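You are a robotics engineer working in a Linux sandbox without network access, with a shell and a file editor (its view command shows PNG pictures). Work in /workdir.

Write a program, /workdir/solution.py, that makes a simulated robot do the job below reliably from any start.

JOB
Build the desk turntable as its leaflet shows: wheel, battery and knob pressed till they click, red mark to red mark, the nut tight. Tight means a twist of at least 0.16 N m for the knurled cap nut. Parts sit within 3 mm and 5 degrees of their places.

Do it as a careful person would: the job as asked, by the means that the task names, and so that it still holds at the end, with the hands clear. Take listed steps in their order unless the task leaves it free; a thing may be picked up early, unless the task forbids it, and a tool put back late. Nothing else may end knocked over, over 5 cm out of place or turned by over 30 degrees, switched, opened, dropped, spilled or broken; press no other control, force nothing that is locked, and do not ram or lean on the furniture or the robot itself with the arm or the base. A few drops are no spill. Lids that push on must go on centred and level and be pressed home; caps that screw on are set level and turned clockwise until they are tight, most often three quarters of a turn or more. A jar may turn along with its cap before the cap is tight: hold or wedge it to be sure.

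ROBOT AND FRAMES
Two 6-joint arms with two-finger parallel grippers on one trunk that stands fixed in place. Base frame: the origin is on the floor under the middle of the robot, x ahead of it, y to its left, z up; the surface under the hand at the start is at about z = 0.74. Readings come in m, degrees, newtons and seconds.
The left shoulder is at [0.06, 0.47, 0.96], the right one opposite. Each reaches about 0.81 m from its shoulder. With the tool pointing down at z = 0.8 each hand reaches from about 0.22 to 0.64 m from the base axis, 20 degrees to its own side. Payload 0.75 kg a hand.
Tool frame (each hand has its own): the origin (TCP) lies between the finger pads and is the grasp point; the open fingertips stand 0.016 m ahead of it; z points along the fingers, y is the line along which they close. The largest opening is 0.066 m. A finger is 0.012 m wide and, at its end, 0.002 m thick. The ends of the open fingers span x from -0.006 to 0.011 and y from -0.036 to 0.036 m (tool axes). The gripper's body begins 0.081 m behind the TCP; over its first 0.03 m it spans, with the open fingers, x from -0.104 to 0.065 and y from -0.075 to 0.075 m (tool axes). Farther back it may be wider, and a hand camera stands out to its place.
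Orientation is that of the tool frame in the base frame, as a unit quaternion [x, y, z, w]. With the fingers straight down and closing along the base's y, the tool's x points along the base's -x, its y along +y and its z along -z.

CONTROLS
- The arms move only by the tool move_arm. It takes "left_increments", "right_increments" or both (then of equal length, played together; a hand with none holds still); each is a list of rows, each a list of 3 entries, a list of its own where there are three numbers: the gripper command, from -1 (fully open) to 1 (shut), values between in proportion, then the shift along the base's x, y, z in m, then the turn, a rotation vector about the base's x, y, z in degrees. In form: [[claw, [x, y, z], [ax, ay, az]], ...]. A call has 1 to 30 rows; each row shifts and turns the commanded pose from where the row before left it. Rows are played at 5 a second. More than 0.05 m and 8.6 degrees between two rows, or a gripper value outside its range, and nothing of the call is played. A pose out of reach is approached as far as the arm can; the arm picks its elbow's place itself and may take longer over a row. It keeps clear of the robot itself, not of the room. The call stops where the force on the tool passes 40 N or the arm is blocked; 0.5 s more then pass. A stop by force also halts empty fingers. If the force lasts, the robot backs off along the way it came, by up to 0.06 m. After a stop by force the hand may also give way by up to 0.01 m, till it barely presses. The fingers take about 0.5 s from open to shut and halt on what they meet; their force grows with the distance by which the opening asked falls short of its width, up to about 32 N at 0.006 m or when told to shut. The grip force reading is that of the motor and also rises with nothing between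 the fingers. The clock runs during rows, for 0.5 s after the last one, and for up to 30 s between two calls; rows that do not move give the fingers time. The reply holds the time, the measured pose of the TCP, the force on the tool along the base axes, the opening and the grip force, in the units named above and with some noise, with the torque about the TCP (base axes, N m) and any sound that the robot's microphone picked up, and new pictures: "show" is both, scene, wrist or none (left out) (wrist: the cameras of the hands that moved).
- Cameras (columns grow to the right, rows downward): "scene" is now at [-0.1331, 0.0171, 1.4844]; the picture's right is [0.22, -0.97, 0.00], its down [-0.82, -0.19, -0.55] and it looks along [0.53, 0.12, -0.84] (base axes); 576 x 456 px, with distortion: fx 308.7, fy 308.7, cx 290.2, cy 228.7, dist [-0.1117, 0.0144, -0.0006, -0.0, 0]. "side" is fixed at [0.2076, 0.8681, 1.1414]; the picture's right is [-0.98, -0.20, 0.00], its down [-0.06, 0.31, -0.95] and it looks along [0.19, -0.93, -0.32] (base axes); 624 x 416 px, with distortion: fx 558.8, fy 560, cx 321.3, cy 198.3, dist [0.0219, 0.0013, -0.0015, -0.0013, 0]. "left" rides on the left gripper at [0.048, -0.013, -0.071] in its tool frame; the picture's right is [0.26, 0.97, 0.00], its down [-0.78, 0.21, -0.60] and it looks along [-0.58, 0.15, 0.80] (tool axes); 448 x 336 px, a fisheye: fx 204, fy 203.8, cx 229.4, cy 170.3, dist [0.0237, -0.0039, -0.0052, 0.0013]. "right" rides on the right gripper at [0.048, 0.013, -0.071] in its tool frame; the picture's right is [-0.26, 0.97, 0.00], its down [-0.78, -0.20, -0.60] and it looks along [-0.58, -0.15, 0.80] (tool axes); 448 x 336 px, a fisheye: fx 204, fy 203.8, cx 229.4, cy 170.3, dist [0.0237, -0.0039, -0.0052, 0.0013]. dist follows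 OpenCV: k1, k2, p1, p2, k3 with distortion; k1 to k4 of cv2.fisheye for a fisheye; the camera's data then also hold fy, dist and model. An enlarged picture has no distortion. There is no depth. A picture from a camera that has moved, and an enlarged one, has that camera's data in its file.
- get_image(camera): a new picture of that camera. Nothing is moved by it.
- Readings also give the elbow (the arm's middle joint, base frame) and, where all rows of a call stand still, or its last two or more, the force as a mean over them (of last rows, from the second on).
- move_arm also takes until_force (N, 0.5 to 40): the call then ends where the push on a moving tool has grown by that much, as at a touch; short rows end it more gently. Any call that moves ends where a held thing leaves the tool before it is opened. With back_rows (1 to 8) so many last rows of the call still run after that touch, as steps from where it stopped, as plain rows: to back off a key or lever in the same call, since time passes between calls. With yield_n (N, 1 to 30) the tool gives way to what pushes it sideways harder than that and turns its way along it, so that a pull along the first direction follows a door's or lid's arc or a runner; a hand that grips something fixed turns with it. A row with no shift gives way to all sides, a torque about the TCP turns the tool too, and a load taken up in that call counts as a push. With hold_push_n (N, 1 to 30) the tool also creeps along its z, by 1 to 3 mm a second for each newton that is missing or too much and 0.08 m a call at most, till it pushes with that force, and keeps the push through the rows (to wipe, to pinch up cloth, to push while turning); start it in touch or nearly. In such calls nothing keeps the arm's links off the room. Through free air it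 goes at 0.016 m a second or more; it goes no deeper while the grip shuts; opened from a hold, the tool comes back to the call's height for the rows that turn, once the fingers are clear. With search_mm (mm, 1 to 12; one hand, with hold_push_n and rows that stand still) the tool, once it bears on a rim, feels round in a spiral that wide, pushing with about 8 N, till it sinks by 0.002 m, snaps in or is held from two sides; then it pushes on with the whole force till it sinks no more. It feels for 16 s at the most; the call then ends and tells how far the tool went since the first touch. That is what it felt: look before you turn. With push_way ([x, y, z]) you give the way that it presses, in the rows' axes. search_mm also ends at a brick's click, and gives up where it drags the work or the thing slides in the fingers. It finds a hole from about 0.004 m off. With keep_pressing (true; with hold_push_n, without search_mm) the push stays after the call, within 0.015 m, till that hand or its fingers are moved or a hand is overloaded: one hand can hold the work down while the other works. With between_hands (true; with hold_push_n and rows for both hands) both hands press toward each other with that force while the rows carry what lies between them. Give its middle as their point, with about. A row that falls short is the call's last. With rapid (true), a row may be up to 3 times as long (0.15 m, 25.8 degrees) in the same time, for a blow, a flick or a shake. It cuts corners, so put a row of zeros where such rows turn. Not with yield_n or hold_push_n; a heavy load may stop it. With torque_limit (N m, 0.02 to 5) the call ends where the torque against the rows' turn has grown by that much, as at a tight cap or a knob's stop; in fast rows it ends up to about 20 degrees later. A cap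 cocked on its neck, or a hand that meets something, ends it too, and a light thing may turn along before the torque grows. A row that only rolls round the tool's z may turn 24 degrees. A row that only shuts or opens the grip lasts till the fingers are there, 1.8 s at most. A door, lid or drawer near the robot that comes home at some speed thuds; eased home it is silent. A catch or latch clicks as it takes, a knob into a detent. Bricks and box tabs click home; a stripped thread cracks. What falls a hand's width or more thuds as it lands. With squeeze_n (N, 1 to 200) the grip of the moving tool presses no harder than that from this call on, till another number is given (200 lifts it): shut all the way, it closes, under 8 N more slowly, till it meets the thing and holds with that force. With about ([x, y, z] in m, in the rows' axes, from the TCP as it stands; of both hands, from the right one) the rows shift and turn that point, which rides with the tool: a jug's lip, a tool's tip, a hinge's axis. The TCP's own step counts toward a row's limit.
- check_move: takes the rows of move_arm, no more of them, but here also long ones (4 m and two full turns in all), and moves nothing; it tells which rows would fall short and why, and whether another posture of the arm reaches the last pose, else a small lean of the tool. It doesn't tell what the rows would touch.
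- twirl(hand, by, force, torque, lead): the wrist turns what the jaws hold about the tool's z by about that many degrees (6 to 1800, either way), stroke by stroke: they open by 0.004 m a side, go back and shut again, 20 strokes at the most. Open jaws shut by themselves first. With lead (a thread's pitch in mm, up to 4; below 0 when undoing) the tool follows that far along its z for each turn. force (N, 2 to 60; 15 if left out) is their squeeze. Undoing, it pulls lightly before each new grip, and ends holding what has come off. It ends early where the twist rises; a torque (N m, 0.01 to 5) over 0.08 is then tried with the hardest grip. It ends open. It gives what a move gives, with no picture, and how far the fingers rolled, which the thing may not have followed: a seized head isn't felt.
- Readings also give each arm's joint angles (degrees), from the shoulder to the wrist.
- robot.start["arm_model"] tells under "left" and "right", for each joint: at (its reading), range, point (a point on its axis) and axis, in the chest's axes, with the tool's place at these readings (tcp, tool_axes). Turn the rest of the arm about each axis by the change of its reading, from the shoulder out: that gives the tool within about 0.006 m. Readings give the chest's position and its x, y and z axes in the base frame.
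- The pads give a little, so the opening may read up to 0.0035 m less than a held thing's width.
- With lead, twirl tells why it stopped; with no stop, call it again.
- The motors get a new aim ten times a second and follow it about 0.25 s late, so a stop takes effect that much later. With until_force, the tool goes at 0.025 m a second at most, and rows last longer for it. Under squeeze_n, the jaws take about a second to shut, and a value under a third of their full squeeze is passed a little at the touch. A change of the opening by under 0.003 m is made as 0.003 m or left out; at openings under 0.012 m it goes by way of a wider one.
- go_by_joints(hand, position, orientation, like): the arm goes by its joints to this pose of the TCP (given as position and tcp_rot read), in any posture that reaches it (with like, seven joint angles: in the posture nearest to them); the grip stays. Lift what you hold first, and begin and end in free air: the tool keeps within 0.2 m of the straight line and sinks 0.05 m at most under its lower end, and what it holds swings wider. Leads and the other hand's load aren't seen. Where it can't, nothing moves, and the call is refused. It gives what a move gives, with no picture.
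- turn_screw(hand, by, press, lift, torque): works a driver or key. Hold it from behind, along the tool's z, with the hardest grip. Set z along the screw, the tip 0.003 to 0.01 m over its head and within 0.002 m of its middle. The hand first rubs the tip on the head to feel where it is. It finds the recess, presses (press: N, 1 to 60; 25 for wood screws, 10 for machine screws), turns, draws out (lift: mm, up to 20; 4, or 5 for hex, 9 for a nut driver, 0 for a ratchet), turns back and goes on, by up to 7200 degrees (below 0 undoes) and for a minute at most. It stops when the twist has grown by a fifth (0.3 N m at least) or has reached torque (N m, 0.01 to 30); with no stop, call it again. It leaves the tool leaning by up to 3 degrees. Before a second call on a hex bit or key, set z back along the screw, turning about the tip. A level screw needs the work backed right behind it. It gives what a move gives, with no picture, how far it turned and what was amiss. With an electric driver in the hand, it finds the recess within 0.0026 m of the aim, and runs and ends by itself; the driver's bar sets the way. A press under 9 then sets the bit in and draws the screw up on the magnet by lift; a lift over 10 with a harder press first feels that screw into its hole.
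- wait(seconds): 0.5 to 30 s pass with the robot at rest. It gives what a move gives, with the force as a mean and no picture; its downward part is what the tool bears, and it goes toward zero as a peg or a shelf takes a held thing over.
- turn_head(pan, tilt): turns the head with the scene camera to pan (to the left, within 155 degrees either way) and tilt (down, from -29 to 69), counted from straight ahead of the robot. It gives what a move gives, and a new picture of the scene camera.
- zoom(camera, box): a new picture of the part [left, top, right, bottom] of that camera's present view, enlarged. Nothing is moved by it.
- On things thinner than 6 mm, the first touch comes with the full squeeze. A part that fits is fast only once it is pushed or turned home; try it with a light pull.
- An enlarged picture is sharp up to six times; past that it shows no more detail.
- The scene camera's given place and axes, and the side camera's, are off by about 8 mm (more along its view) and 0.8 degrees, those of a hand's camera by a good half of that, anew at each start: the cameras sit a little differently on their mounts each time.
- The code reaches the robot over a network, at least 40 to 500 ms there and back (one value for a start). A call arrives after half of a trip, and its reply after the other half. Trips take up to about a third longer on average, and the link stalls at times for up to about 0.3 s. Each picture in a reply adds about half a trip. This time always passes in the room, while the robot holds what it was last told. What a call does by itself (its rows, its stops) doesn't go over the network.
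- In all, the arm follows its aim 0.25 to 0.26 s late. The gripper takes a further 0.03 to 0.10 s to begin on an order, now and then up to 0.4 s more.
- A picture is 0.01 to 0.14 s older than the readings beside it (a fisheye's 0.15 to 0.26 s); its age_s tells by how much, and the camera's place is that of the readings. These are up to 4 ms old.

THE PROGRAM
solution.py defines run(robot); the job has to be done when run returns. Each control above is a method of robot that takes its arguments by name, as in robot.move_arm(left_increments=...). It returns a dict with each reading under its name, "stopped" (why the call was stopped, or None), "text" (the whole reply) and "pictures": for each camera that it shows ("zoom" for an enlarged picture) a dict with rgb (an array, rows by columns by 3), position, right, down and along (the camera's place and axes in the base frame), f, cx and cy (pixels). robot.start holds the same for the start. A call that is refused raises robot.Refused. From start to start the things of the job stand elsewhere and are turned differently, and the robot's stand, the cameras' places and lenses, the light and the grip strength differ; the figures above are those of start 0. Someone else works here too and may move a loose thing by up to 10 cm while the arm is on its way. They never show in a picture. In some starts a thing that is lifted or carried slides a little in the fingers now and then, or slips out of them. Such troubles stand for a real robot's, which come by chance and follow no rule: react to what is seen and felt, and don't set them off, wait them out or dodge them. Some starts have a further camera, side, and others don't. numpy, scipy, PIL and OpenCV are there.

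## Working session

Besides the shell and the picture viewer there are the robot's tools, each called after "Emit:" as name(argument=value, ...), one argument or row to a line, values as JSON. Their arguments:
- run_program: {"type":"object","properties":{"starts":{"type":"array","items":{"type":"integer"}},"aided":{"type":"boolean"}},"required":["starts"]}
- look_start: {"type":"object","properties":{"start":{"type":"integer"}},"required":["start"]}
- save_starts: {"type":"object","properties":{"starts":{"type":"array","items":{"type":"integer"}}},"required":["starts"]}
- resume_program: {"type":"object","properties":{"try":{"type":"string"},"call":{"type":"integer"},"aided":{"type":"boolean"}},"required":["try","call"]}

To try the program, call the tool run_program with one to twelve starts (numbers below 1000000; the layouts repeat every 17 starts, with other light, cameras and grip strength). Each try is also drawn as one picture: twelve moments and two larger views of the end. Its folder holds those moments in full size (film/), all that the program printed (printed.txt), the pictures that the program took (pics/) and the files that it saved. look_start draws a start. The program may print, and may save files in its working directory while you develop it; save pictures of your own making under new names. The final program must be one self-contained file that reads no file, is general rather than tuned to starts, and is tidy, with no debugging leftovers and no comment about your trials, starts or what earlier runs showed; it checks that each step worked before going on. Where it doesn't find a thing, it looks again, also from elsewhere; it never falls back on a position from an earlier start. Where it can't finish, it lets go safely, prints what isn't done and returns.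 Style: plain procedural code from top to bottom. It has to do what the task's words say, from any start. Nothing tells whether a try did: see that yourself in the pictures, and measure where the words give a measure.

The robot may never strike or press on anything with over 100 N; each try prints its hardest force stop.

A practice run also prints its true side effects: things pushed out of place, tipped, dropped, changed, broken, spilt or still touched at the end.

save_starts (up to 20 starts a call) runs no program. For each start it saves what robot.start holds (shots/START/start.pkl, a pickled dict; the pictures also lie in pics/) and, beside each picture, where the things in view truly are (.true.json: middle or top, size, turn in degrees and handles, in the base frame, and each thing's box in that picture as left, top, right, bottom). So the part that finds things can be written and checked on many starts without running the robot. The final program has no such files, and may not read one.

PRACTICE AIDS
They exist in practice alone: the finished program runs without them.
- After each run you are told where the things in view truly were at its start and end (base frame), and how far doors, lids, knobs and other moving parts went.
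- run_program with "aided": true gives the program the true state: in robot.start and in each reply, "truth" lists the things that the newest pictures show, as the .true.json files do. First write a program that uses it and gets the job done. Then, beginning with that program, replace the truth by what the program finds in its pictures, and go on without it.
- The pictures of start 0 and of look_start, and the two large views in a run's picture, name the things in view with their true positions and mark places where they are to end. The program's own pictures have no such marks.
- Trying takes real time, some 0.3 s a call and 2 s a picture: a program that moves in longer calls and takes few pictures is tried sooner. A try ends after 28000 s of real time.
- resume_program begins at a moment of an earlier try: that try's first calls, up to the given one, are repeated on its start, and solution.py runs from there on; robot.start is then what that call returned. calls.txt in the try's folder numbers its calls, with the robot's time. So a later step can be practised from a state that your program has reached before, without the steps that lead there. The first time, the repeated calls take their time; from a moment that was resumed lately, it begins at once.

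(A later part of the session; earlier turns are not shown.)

```bash
cd /workdir; cat dl; for s in 123 124 125 126 127 128 129 130 131 132 133 134; do echo "== $s"; ./dl 035_start$s | cut -c1-160 | head -14; done
```

```text
#!/bin/bash
# dl RUN from to : drop log
grep -E "DROP|TRUE|EXC|Error|retrieve [a-z]|make_room [a-z]|look_around|= plan .* -> None|= pick .*None|<< |= insert.*None|audit|heard thud" runs/$1/log.txt | grep -v "= look_around\|= audit\|= retrieve" | awk -v a=${2:-0} -v b=${3:-99999} '{n=substr($0,2,4)+0; if(n>=a&&n<=b) print}' | sed -E 's/^\[ *([0-9]+) +([0-9]+)\.[0-9]\] */\1 /; s/ +/ /g; s/ (left|right) / /; s/ = / /; s/-> None//; s/(plan [a-z]+( [0-9])?) <[^>]*>/\1/; s/\.[0-9]([, ])/\1/g; s/the commanded pose is now.*//' | awk '{k=$0; sub(/^[0-9]+ /,"",k); if(k!=p)print; p=k}' | cut -c1-${W:-150}
== 123
68 pick  
126 pick -> {hand=left width=10 pick=<561,54,802 t22 y150> put=<337,61,805 t23 y149> place=None cost=1.59 pose=<563,8,738 t0 y-90>} 
136 plan roller 3  
142 pick -> {hand=left width=24 pick=<440,243,761 t0 y-134> put=<305,92,781 t0 y128> place=None cost=0.56 pose=<438,242,750 t89 y64>} 
183 plan roller 3  
188 pick -> {hand=left width=24 pick=<327,233,762 t0 y154> put=<384,62,780 t0 y-172> place=None cost=0.02 pose=<325,234,751 t89 y-10>} 
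207 plan roller 3  
207 make_room roller 3 <-20,-43,29 t90 y-60>
215 pick -> {hand=left width=24 pick=<607,180,771 t25 y150> put=<314,11,781 t22 y68> place=None cost=3.19 pose=<607,176,760 t88 y144>} 
238 pick -> {hand=right width=28 pick=<449,-284,768 t7 y-120> put=<384,-10,777 t7 y-142> place=None cost=0.11 pose=<448,-285,739 t0 y-30>} 
264 pick -> {hand=left width=26 pick=<305,170,766 t0 y131> put=<333,53,781 t0 y128> place=None cost=0.00 pose=<303,172,739 t0 y-5>} 
290 pick -> {hand=left width=30 pick=<379,216,759 t6 y168> put=<385,-11,799 t7 y128> place=None cost=0.31 pose=<378,216,739 t0 y-12>} 
306 audit 
320 pick -> {hand=right width=36 pick=<586,-273,769 t14 y-165> put=<330,55,813 t14 y-142> place=None cost=0.44 pose=<586,-273,738 t0 y-0>} 
== 124
103 pick -> {hand=left width=10 pick=<516,55,804 t22 y118> put=<400,-73,804 t22 y118> place=None cost=1.18 pose=<515,8,740 t0 y-92>} 
117 pick -> {hand=left width=24 pick=<367,87,762 t15 y118> put=<385,-35,781 t15 y89> place=None cost=0.64 pose=<367,87,751 t89 y-69>} 
144 pick -> {hand=left width=24 pick=<561,241,763 t30 y54> put=<427,-107,779 t33 y157> place=None cost=4.91 pose=<559,238,752 t89 y-132>} 
169 pick -> {hand=right width=25.40 pick=<621,-88,761 t37 y-161> put=<337,-101,775 t37 y-61> place=None cost=4.80 pose=<625,-87,750 t89 y-66>} 
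220 pick -> {hand=right width=28 pick=<533,-143,767 t7 y-119> put=<384,-168,776 t7 y178> place=None cost=0.24 pose=<532,-144,738 t0 y61>} 
245 pick -> {hand=left width=26 pick=<327,218,767 t23 y71> put=<384,-82,781 t22 y118> place=None cost=1.38 pose=<327,216,740 t0 y1>} 
272 pick -> {hand=right width=30 pick=<313,114,759 t21 y-121> put=<381,-168,798 t22 y178> place=None cost=2.13 pose=<314,116,738 t0 y2>} 
284 audit 
301 pick -> {hand=right width=36 pick=<577,-271,769 t7 y-180> put=<387,-83,811 t7 y179> place=None cost=0.09 pose=<576,-271,738 t0 y-0>} 
338 pick -> {hand=right width=28 pick=<306,37,760 t0 y-151> put=<386,-84,832 t0 y-137> place=None cost=0.40 pose=<304,36,739 t0 y-7>} 
400 << move_arm stopped in row 22 (right hand): the torque grew by the amount asked; 
427 pick -> {hand=right width=12 pick=<632,-159,802 t22 y-150> put=<370,-181,818 t22 y-176> place=None cost=1.58 pose=<634,-158,737 t0 y-60>} 
452 pick -> {hand=right width=22 pick=<431,-310,761 t0 y-153> put=<330,-232,777 t0 y-131> place=None cost=0.00 pose=<429,-311,738 t0 y-19>} 
492 pick -> {hand=right width=50 pick=<526,-177,767 t0 y-90> put=<400,-226,778 t1 y-86> place=None cost=0.17 pose=<526,-179,738 t0 y-90>} 
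== 125
149 pick -> {hand=left width=10 pick=<532,54,803 t22 y151> put=<336,60,806 t23 y151> place=None cost=0.94 pose=<535,8,739 t0 y-89>} 
163 pick -> {hand=left width=24 pick=<383,248,761 t0 y151> put=<306,94,781 t0 y124> place=None cost=0.00 pose=<381,249,750 t89 y-25>} 
188 pick -> {hand=left width=24 pick=<300,188,762 t0 y77> put=<387,59,780 t0 y-176> place=None cost=0.03 pose=<300,190,751 t89 y-111>} 
219 pick -> {hand=left width=24 pick=<454,244,761 t15 y-173> put=<316,18,776 t37 y-116> place=None cost=4.49 pose=<454,243,750 t42 y16>} 
241 pick -> {hand=right width=28 pick=<360,-220,767 t7 y-165> put=<383,-14,776 t7 y-146> place=None cost=0.14 pose=<359,-221,738 t0 y15>} 
279 pick -> {hand=left width=26 pick=<330,235,766 t0 y137> put=<335,54,781 t0 y124> place=None cost=0.00 pose=<328,236,739 t0 y-40>} 
301 pick -> {hand=left width=30 pick=<412,207,760 t14 y-175> put=<382,-14,798 t15 y124> place=None cost=0.31 pose=<413,207,739 t0 y4>} 
316 audit 
331 pick -> {hand=right width=36 pick=<530,-260,769 t15 y-168> put=<333,55,812 t15 y-146> place=None cost=0.52 pose=<530,-260,738 t0 y-3>} 
373 pick -> {hand=left width=28 pick=<279,232,759 t0 y137> put=<334,57,831 t0 y124> place=None cost=0.04 pose=<278,232,738 t0 y16>} 
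429 << move_arm stopped in row 21 (left hand): the torque grew by the amount asked; 
459 pick -> {hand=right width=12 pick=<471,-144,801 t7 y-60> put=<382,1,818 t7 y-155> place=None cost=0.35 pose=<472,-145,737 t0 y29>} 
482 pick -> {hand=left width=22 pick=<358,203,762 t15 y105> put=<358,-63,776 t15 y100> place=None cost=1.02 pose=<358,202,739 t0 y62>} 
540 pick -> {hand=right width=50 pick=<334,-196,767 t7 y-150> put=<427,-37,775 t7 y115> place=None cost=0.55 pose=<330,-198,738 t0 y30>} 
== 126
155 pick -> {hand=left width=10 pick=<516,30,803 t22 y150> put=<337,45,804 t22 y150> place=None cost=1.02 pose=<518,-15,739 t0 y-90>} 
169 pick -> {hand=left width=24 pick=<285,219,762 t0 y121> put=<306,77,781 t0 y124> place=None cost=0.02 pose=<284,222,751 t89 y-0>} 
206 pick -> {hand=left width=24 pick=<628,109,760 t30 y168> put=<379,41,779 t30 y-176> place=None cost=2.45 pose=<632,109,750 t89 y-3>} 
251 pick -> {hand=left width=24 pick=<296,219,762 t0 y101> put=<309,-8,779 t0 y64> place=None cost=0.06 pose=<295,221,751 t89 y-84>} 
275 pick -> {hand=right width=28 pick=<418,-192,767 t0 y-150> put=<381,-31,775 t0 y-146> place=None cost=0.07 pose=<416,-193,738 t0 y30>} 
299 pick -> {hand=left width=26 pick=<318,166,766 t0 y141> put=<334,34,781 t0 y124> place=None cost=0.00 pose=<316,167,739 t0 y2>} 
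337 pick -> {hand=left width=30 pick=<363,224,760 t14 y76> put=<379,-30,798 t15 y123> place=None cost=0.51 pose=<363,223,739 t0 y74>} 
353 audit 
368 pick -> {hand=right width=36 pick=<521,-238,767 t14 y-166> put=<332,40,812 t15 y-147> place=None cost=0.30 pose=<521,-238,736 t0 y4>} 
396 pick -> {hand=left width=28 pick=<373,178,760 t1 y150> put=<333,37,833 t0 y124> place=None cost=0.00 pose=<372,179,739 t1 y102>} 
456 << move_arm stopped in row 21 (left hand): the torque grew by the amount asked; 
481 pick -> {hand=right width=12 pick=<307,-213,802 t7 y-150> put=<377,-24,818 t7 y-152> place=None cost=0.10 pose=<306,-214,738 t0 y-60>} 
507 pick -> {hand=right width=22 pick=<379,-233,762 t0 y-154> put=<359,-89,777 t0 y-107> place=None cost=0.00 pose=<377,-234,739 t0 y3>} 
557 pick -> {hand=right width=50 pick=<329,-196,768 t7 y-61> put=<425,-60,775 t7 y118> place=None cost=0.30 pose=<331,-199,739 t0 y119>} 
== 127
85 pick  
146 pick -> {hand=right width=10 pick=<532,-32,804 t23 y-135> put=<387,-77,804 t22 y-135> place=None cost=1.32 pose=<545,-73,739 t0 y-75>} 
161 pick -> {hand=left width=24 pick=<360,88,762 t15 y160> put=<349,-34,781 t14 y134> place=None cost=0.33 pose=<361,88,751 t89 y-21>} 
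187 pick -> {hand=left width=24 pick=<387,190,761 t15 y-161> put=<428,-56,779 t21 y18> place=None cost=3.02 pose=<382,188,751 t89 y-143>} 
211 pick -> {hand=left width=25.40 pick=<607,192,762 t30 y107> put=<365,-116,778 t45 y164> place=None cost=5.75 pose=<608,189,751 t89 y23>} 
237 pick -> {hand=right width=28 pick=<280,-232,768 t0 y-120> put=<446,-129,775 t0 y-136> place=None cost=0.00 pose=<278,-234,739 t0 y60>} 
264 pick -> {hand=left width=26 pick=<300,166,766 t22 y61> put=<385,-69,781 t22 y119> place=None cost=1.10 pose=<299,164,739 t0 y-0>} 
292 pick -> {hand=right width=30 pick=<329,103,757 t22 y45> put=<442,-125,796 t22 y-61> place=None cost=1.84 pose=<334,108,739 t0 y1>} 
314 audit 
334 pick -> {hand=right width=36 pick=<535,-313,769 t0 y-149> put=<387,-67,812 t0 y-136> place=None cost=0.00 pose=<533,-314,738 t0 y-1>} 
362 pick -> {hand=right width=28 pick=<296,-353,760 t0 y-149> put=<387,-69,832 t0 y-136> place=None cost=0.19 pose=<295,-353,739 t0 y-138>} 
420 << move_arm stopped in row 22 (right hand): the torque grew by the amount asked; 
448 pick -> {hand=right width=12 pick=<368,-321,802 t7 y-32> put=<439,-135,817 t7 y-132> place=None cost=0.30 pose=<372,-322,738 t0 y58>} 
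486 pick -> {hand=right width=22 pick=<274,-174,762 t0 y-149> put=<442,-205,777 t0 y-87> place=None cost=0.02 pose=<272,-175,739 t0 y4>} 
== 128
69 look_around 
202 pick -> {hand=left width=10 pick=<479,35,806 t14 y128> put=<347,29,804 t14 y129> place=None cost=0.47 pose=<486,-9,741 t0 y-81>} 
217 pick -> {hand=left width=24 pick=<297,185,763 t0 y120> put=<312,60,781 t0 y124> place=None cost=0.00 pose=<296,187,752 t89 y-125>} 
244 pick -> {hand=left width=24 pick=<400,242,762 t7 y120> put=<390,24,780 t7 y-176> place=None cost=0.16 pose=<400,243,751 t89 y-132>} 
271 pick -> {hand=left width=24 pick=<513,233,763 t8 y71> put=<317,-24,780 t7 y64> place=None cost=2.73 pose=<513,234,752 t89 y-114>} 
295 pick -> {hand=left width=28 pick=<305,133,769 t15 y114> put=<387,-49,776 t15 y124> place=None cost=1.51 pose=<306,133,739 t0 y24>} 
318 pick  
329 pick -> {hand=left width=26 pick=<295,172,767 t0 y117> put=<340,18,781 t0 y94> place=None cost=0.01 pose=<293,174,740 t0 y-2>} 
370 pick -> {hand=left width=30 pick=<265,235,760 t14 y48> put=<386,-49,799 t15 y124> place=None cost=0.96 pose=<265,235,740 t0 y6>} 
386 audit 
405 pick -> {hand=right width=36 pick=<499,-280,769 t7 y-162> put=<338,21,813 t7 y-146> place=None cost=0.15 pose=<498,-281,737 t0 y3>} 
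430 pick -> {hand=left width=28 pick=<347,180,760 t0 y131> put=<338,21,832 t0 y124> place=None cost=0.01 pose=<347,181,739 t0 y0>} 
496 << move_arm stopped in row 23 (left hand): the torque grew by the amount asked; 
521 pick -> {hand=right width=12 pick=<375,-297,802 t7 y-150> put=<388,-41,818 t7 y-153> place=None cost=0.08 pose=<375,-298,737 t0 y-60>} 
== 129
138 pick -> {hand=left width=10 pick=<550,32,803 t30 y152> put=<350,-29,805 t29 y152> place=None cost=1.67 pose=<555,-14,739 t0 y-88>} 
153 pick -> {hand=left width=24 pick=<331,125,762 t0 y120> put=<330,7,780 t0 y99> place=None cost=0.02 pose=<329,127,751 t89 y-89>} 
180 pick -> {hand=left width=24 pick=<362,198,761 t21 y79> put=<378,-56,778 t22 y-21> place=None cost=1.38 pose=<363,204,751 t89 y-99>} 
202 pick -> {hand=left width=25.40 pick=<430,196,762 t7 y-180> put=<297,-67,780 t22 y129> place=None cost=5.37 pose=<426,196,752 t89 y-119>} 
229 pick -> {hand=left width=28 pick=<524,242,766 t23 y30> put=<352,-116,773 t22 y-82> place=None cost=3.70 pose=<529,246,739 t0 y30>} 
257 pick -> {hand=left width=26 pick=<274,190,766 t8 y56> put=<340,-39,781 t7 y113> place=None cost=0.45 pose=<275,191,739 t0 y-4>} 
284 pick -> {hand=left width=30 pick=<394,132,760 t21 y180> put=<350,-122,798 t22 y113> place=None cost=2.56 pose=<396,132,739 t0 y2>} 
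298 audit 
313 pick -> {hand=right width=36 pick=<540,-263,770 t0 y-151> put=<341,-37,811 t0 y-171> place=None cost=0.01 pose=<538,-264,739 t0 y-1>} 
339 pick -> {hand=right width=28 pick=<276,-255,760 t0 y137> put=<339,-38,832 t0 y-126> place=None cost=0.17 pose=<275,-255,739 t0 y-92>} 
397 << move_arm stopped in row 21 (right hand): the torque grew by the amount asked; 
419 pick -> {hand=right width=12 pick=<325,-282,803 t0 y-150> put=<342,-138,818 t0 y-165> place=None cost=0.01 pose=<323,-283,739 t0 y-60>} 
443 pick -> {hand=right width=22 pick=<443,-311,763 t0 y-163> put=<308,-197,777 t0 y-120> place=None cost=0.00 pose=<441,-311,740 t0 y2>} 
495 pick -> {hand=right width=50 pick=<483,-230,769 t0 y-59> put=<372,-179,777 t0 y-76> place=None cost=0.13 pose=<484,-232,740 t0 y-59>} 
== 130
122 pick -> {hand=left width=10 pick=<553,48,805 t22 y157> put=<361,45,805 t23 y157> place=None cost=1.49 pose=<560,2,741 t0 y-83>} 
136 pick -> {hand=left width=24 pick=<307,199,762 t0 y120> put=<328,74,781 t0 y129> place=None cost=0.00 pose=<305,201,751 t89 y-74>} 
159 pick -> {hand=left width=24 pick=<333,255,763 t0 y121> put=<410,46,780 t0 y-171> place=None cost=0.14 pose=<332,257,752 t89 y-69>} 
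203 pick -> {hand=right width=24 pick=<316,-106,759 t25 y155> put=<340,-10,780 t22 y-111> place=None cost=0.85 pose=<310,-103,750 t42 y139>} 
229 pick -> {hand=right width=28 pick=<452,-189,768 t7 y-148> put=<412,-27,777 t7 y-141> place=None cost=0.11 pose=<451,-190,739 t0 y-58>} 
255 pick -> {hand=left width=26 pick=<374,200,767 t0 y147> put=<360,35,782 t0 y114> place=None cost=0.00 pose=<372,201,740 t0 y-4>} 
257 << move_arm stopped in row 7 (left hand): the held thing the tool; 
271 pick -> {hand=left width=26 pick=<381,192,767 t0 y148> put=<360,35,782 t0 y114> place=None cost=0.00 pose=<379,193,740 t0 y-5>} 
310 pick -> {hand=left width=30 pick=<344,154,760 t14 y106> put=<410,-26,798 t15 y129> place=None cost=0.78 pose=<345,153,740 t0 y4>} 
323 audit 
339 pick -> {hand=right width=36 pick=<558,-255,769 t15 y-165> put=<357,40,812 t15 y-141> place=None cost=0.40 pose=<559,-255,738 t0 y1>} 
382 pick -> {hand=left width=28 pick=<415,241,761 t2 y-177> put=<357,38,833 t0 y129> place=None cost=0.01 pose=<413,240,740 t2 y1>} 
438 << move_arm stopped in row 21 (left hand): the torque grew by the amount asked; 
463 pick -> {hand=right width=12 pick=<420,-316,802 t7 y-141> put=<410,-19,818 t7 y-146> place=None cost=0.19 pose=<419,-317,738 t0 y-51>} 
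== 131
136 pick -> {hand=left width=10 pick=<534,44,803 t22 y130> put=<347,46,805 t22 y130> place=None cost=1.16 pose=<542,-2,740 t1 y-81>} 
150 pick -> {hand=left width=24 pick=<418,251,762 t0 y-152> put=<332,88,780 t0 y100> place=None cost=0.03 pose=<416,250,751 t89 y-150>} 
174 pick -> {hand=left width=24 pick=<542,232,762 t7 y106> put=<388,24,780 t7 y160> place=None cost=0.09 pose=<541,233,751 t89 y-85>} 
201 pick -> {hand=left width=24 pick=<385,198,762 t0 y67> put=<300,8,780 t0 y40> place=None cost=0.08 pose=<386,200,751 t89 y-121>} 
225 pick -> {hand=right width=28 pick=<303,-290,768 t0 y-150> put=<358,-41,775 t0 y-170> place=None cost=0.06 pose=<300,-291,739 t0 y120>} 
248 pick -> {hand=left width=26 pick=<320,220,766 t0 y131> put=<342,39,781 t0 y115> place=None cost=0.00 pose=<319,222,739 t0 y-4>} 
271 pick -> {hand=right width=30 pick=<365,-194,760 t0 y-138> put=<356,-39,798 t0 y-110> place=None cost=0.00 pose=<363,-196,739 t0 y-77>} 
284 audit 
300 pick -> {hand=right width=36 pick=<432,-290,769 t14 y149> put=<340,42,811 t15 y-170> place=None cost=0.64 pose=<432,-290,738 t0 y-0>} 
328 pick -> {hand=right width=28 pick=<421,-183,760 t0 y-140> put=<340,42,832 t0 y-50> place=None cost=1.58 pose=<421,-183,739 t0 y28>} 
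396 << move_arm stopped in row 22 (right hand): the torque grew by the amount asked; 
420 pick -> {hand=right width=12 pick=<544,-202,802 t7 y-150> put=<351,-58,818 t7 y-165> place=None cost=0.08 pose=<543,-202,738 t0 y-60>} 
448 pick -> {hand=right width=22 pick=<623,-176,761 t22 y-156> put=<318,-121,777 t22 y-75> place=None cost=1.04 pose=<625,-176,738 t0 y-8>} 
500 pick -> {hand=right width=50 pick=<382,-201,768 t7 y-30> put=<388,-98,776 t7 y-75> place=None cost=0.20 pose=<385,-203,740 t0 y-30>} 
== 132
154 pick -> {hand=left width=10 pick=<542,29,804 t22 y130> put=<345,30,806 t22 y130> place=None cost=1.60 pose=<551,-16,739 t0 y-80>} 
168 pick -> {hand=left width=24 pick=<421,199,761 t0 y135> put=<310,59,781 t0 y130> place=None cost=0.00 pose=<419,201,750 t89 y-59>} 
191 pick -> {hand=left width=24 pick=<305,129,762 t0 y51> put=<393,32,780 t0 y-170> place=None cost=2.73 pose=<306,131,751 t89 y-132>} 
212 pick -> {hand=left width=24 pick=<616,230,759 t10 y-110> put=<326,-17,778 t45 y70> place=None cost=3.57 pose=<616,226,748 t42 y-121>} 
235 pick -> {hand=right width=28 pick=<286,-240,767 t0 y-150> put=<397,-41,775 t0 y-140> place=None cost=0.11 pose=<284,-241,738 t0 y30>} 
252 audit 
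266 pick -> {hand=left width=26 pick=<328,222,764 t0 y141> put=<343,22,782 t0 y146> place=None cost=0.00 pose=<326,223,737 t0 y7>} 
301 pick -> {hand=right width=30 pick=<313,-293,759 t0 y-140> put=<396,-37,799 t0 y-95> place=None cost=0.17 pose=<311,-294,738 t0 y-95>} 
315 audit 
332 pick -> {hand=right width=36 pick=<542,-278,768 t7 y179> put=<341,26,813 t7 y-140> place=None cost=0.18 pose=<541,-278,736 t0 y0>} 
358 pick -> {hand=left width=28 pick=<366,183,761 t3 y172> put=<342,23,831 t0 y130> place=None cost=0.01 pose=<364,183,740 t3 y95>} 
416 << move_arm stopped in row 23 (left hand): the torque grew by the amount asked; 
439 pick -> {hand=right width=12 pick=<370,-221,801 t7 y-156> put=<395,-31,818 t7 y-147> place=None cost=0.09 pose=<370,-222,737 t0 y-66>} 
461 pick -> {hand=right width=22 pick=<291,-183,761 t0 y-135> put=<382,-98,776 t0 y-102> place=None cost=0.00 pose=<289,-185,738 t0 y-1>} 
== 133
122 pick -> {hand=right width=10 pick=<529,-57,803 t22 y-133> put=<358,-30,804 t22 y-133> place=None cost=0.82 pose=<541,-12,739 t0 y77>} 
137 pick -> {hand=right width=24 pick=<516,-196,761 t0 y180> put=<322,-60,780 t0 y-125> place=None cost=0.00 pose=<514,-196,750 t89 y85>} 
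158 pick -> {hand=left width=24 pick=<556,256,761 t0 y-122> put=<331,19,778 t0 y115> place=None cost=0.10 pose=<555,254,750 t89 y68>} 
184 pick -> {hand=left width=24 pick=<393,190,762 t15 y81> put=<399,-25,780 t14 y175> place=None cost=3.49 pose=<393,189,750 t89 y-90>} 
210 pick -> {hand=right width=28 pick=<438,-229,768 t15 y-84> put=<399,48,777 t15 y-125> place=None cost=1.45 pose=<438,-229,739 t0 y6>} 
239 pick -> {hand=left width=26 pick=<303,223,766 t7 y-145> put=<351,-23,778 t7 y115> place=None cost=0.36 pose=<302,222,739 t0 y2>} 
264 pick -> {hand=left width=30 pick=<375,235,759 t0 y132> put=<402,49,798 t0 y160> place=None cost=0.07 pose=<373,237,738 t0 y12>} 
280 audit 
296 pick -> {hand=right width=36 pick=<588,-306,769 t7 y-177> put=<350,-18,811 t7 y-35> place=None cost=0.23 pose=<587,-306,738 t0 y-0>} 
326 pick -> {hand=right width=28 pick=<349,-249,760 t1 y-163> put=<352,-20,830 t0 y-141> place=None cost=0.05 pose=<348,-249,739 t1 y4>} 
388 << move_arm stopped in row 23 (right hand): the torque grew by the amount asked; 
414 pick -> {hand=right width=40 pick=<375,-162,801 t15 y95> put=<390,43,818 t15 y-131> place=None cost=2.21 pose=<374,-163,736 t0 y-85>} 
453 pick -> {hand=left width=22 pick=<424,246,761 t7 y108> put=<462,48,774 t7 y-176> place=None cost=0.58 pose=<424,247,738 t0 y4>} 
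491 pick -> {hand=left width=50 pick=<327,200,768 t0 y90> put=<406,100,776 t0 y-131> place=None cost=0.13 pose=<327,202,739 t0 y-90>} 
== 134
136 pick -> {hand=left width=10 pick=<474,79,804 t7 y150> put=<341,59,804 t7 y150> place=None cost=0.15 pose=<474,35,740 t0 y-90>} 
151 pick -> {hand=left width=24 pick=<353,247,761 t14 y-179> put=<307,90,780 t15 y122> place=None cost=0.79 pose=<348,247,751 t89 y19>} 
193 pick -> {hand=left width=24 pick=<424,154,762 t18 y87> put=<374,52,777 t29 y2> place=None cost=1.01 pose=<424,153,751 t41 y-117>} 
210 audit 
222 pick -> {hand=left width=25.40 pick=<587,244,762 t7 y153> put=<304,11,779 t37 y152> place=None cost=4.95 pose=<586,245,751 t89 y-115>} 
245 pick -> {hand=right width=28 pick=<271,-225,769 t0 y-180> put=<379,-18,775 t0 y-148> place=None cost=0.19 pose=<268,-224,740 t0 y90>} 
268 pick -> {hand=left width=26 pick=<334,200,766 t0 y121> put=<333,50,781 t0 y122> place=None cost=0.00 pose=<333,202,739 t0 y32>} 
292 pick -> {hand=right width=30 pick=<328,-254,761 t7 y153> put=<377,-20,799 t7 y-118> place=None cost=0.19 pose=<327,-254,740 t0 y3>} 
310 audit 
327 pick -> {hand=right width=36 pick=<521,-212,772 t15 y-164> put=<332,52,812 t15 y-148> place=None cost=0.44 pose=<521,-212,740 t0 y-4>} 
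352 pick -> {hand=right width=28 pick=<381,-183,761 t0 y-164> put=<332,51,831 t0 y-178> place=None cost=1.96 pose=<379,-183,740 t0 y2>} 
415 << move_arm stopped in row 23 (right hand): the torque grew by the amount asked; 
442 pick -> {hand=left width=40 pick=<270,243,802 t15 y-18> put=<371,-33,818 t14 y126> place=None cost=2.29 pose=<269,243,738 t0 y162>} 
480 pick -> {hand=right width=22 pick=<317,-189,762 t0 y-137> put=<363,-100,776 t0 y-99> place=None cost=0.00 pose=<315,-190,739 t0 y-3>} 
```

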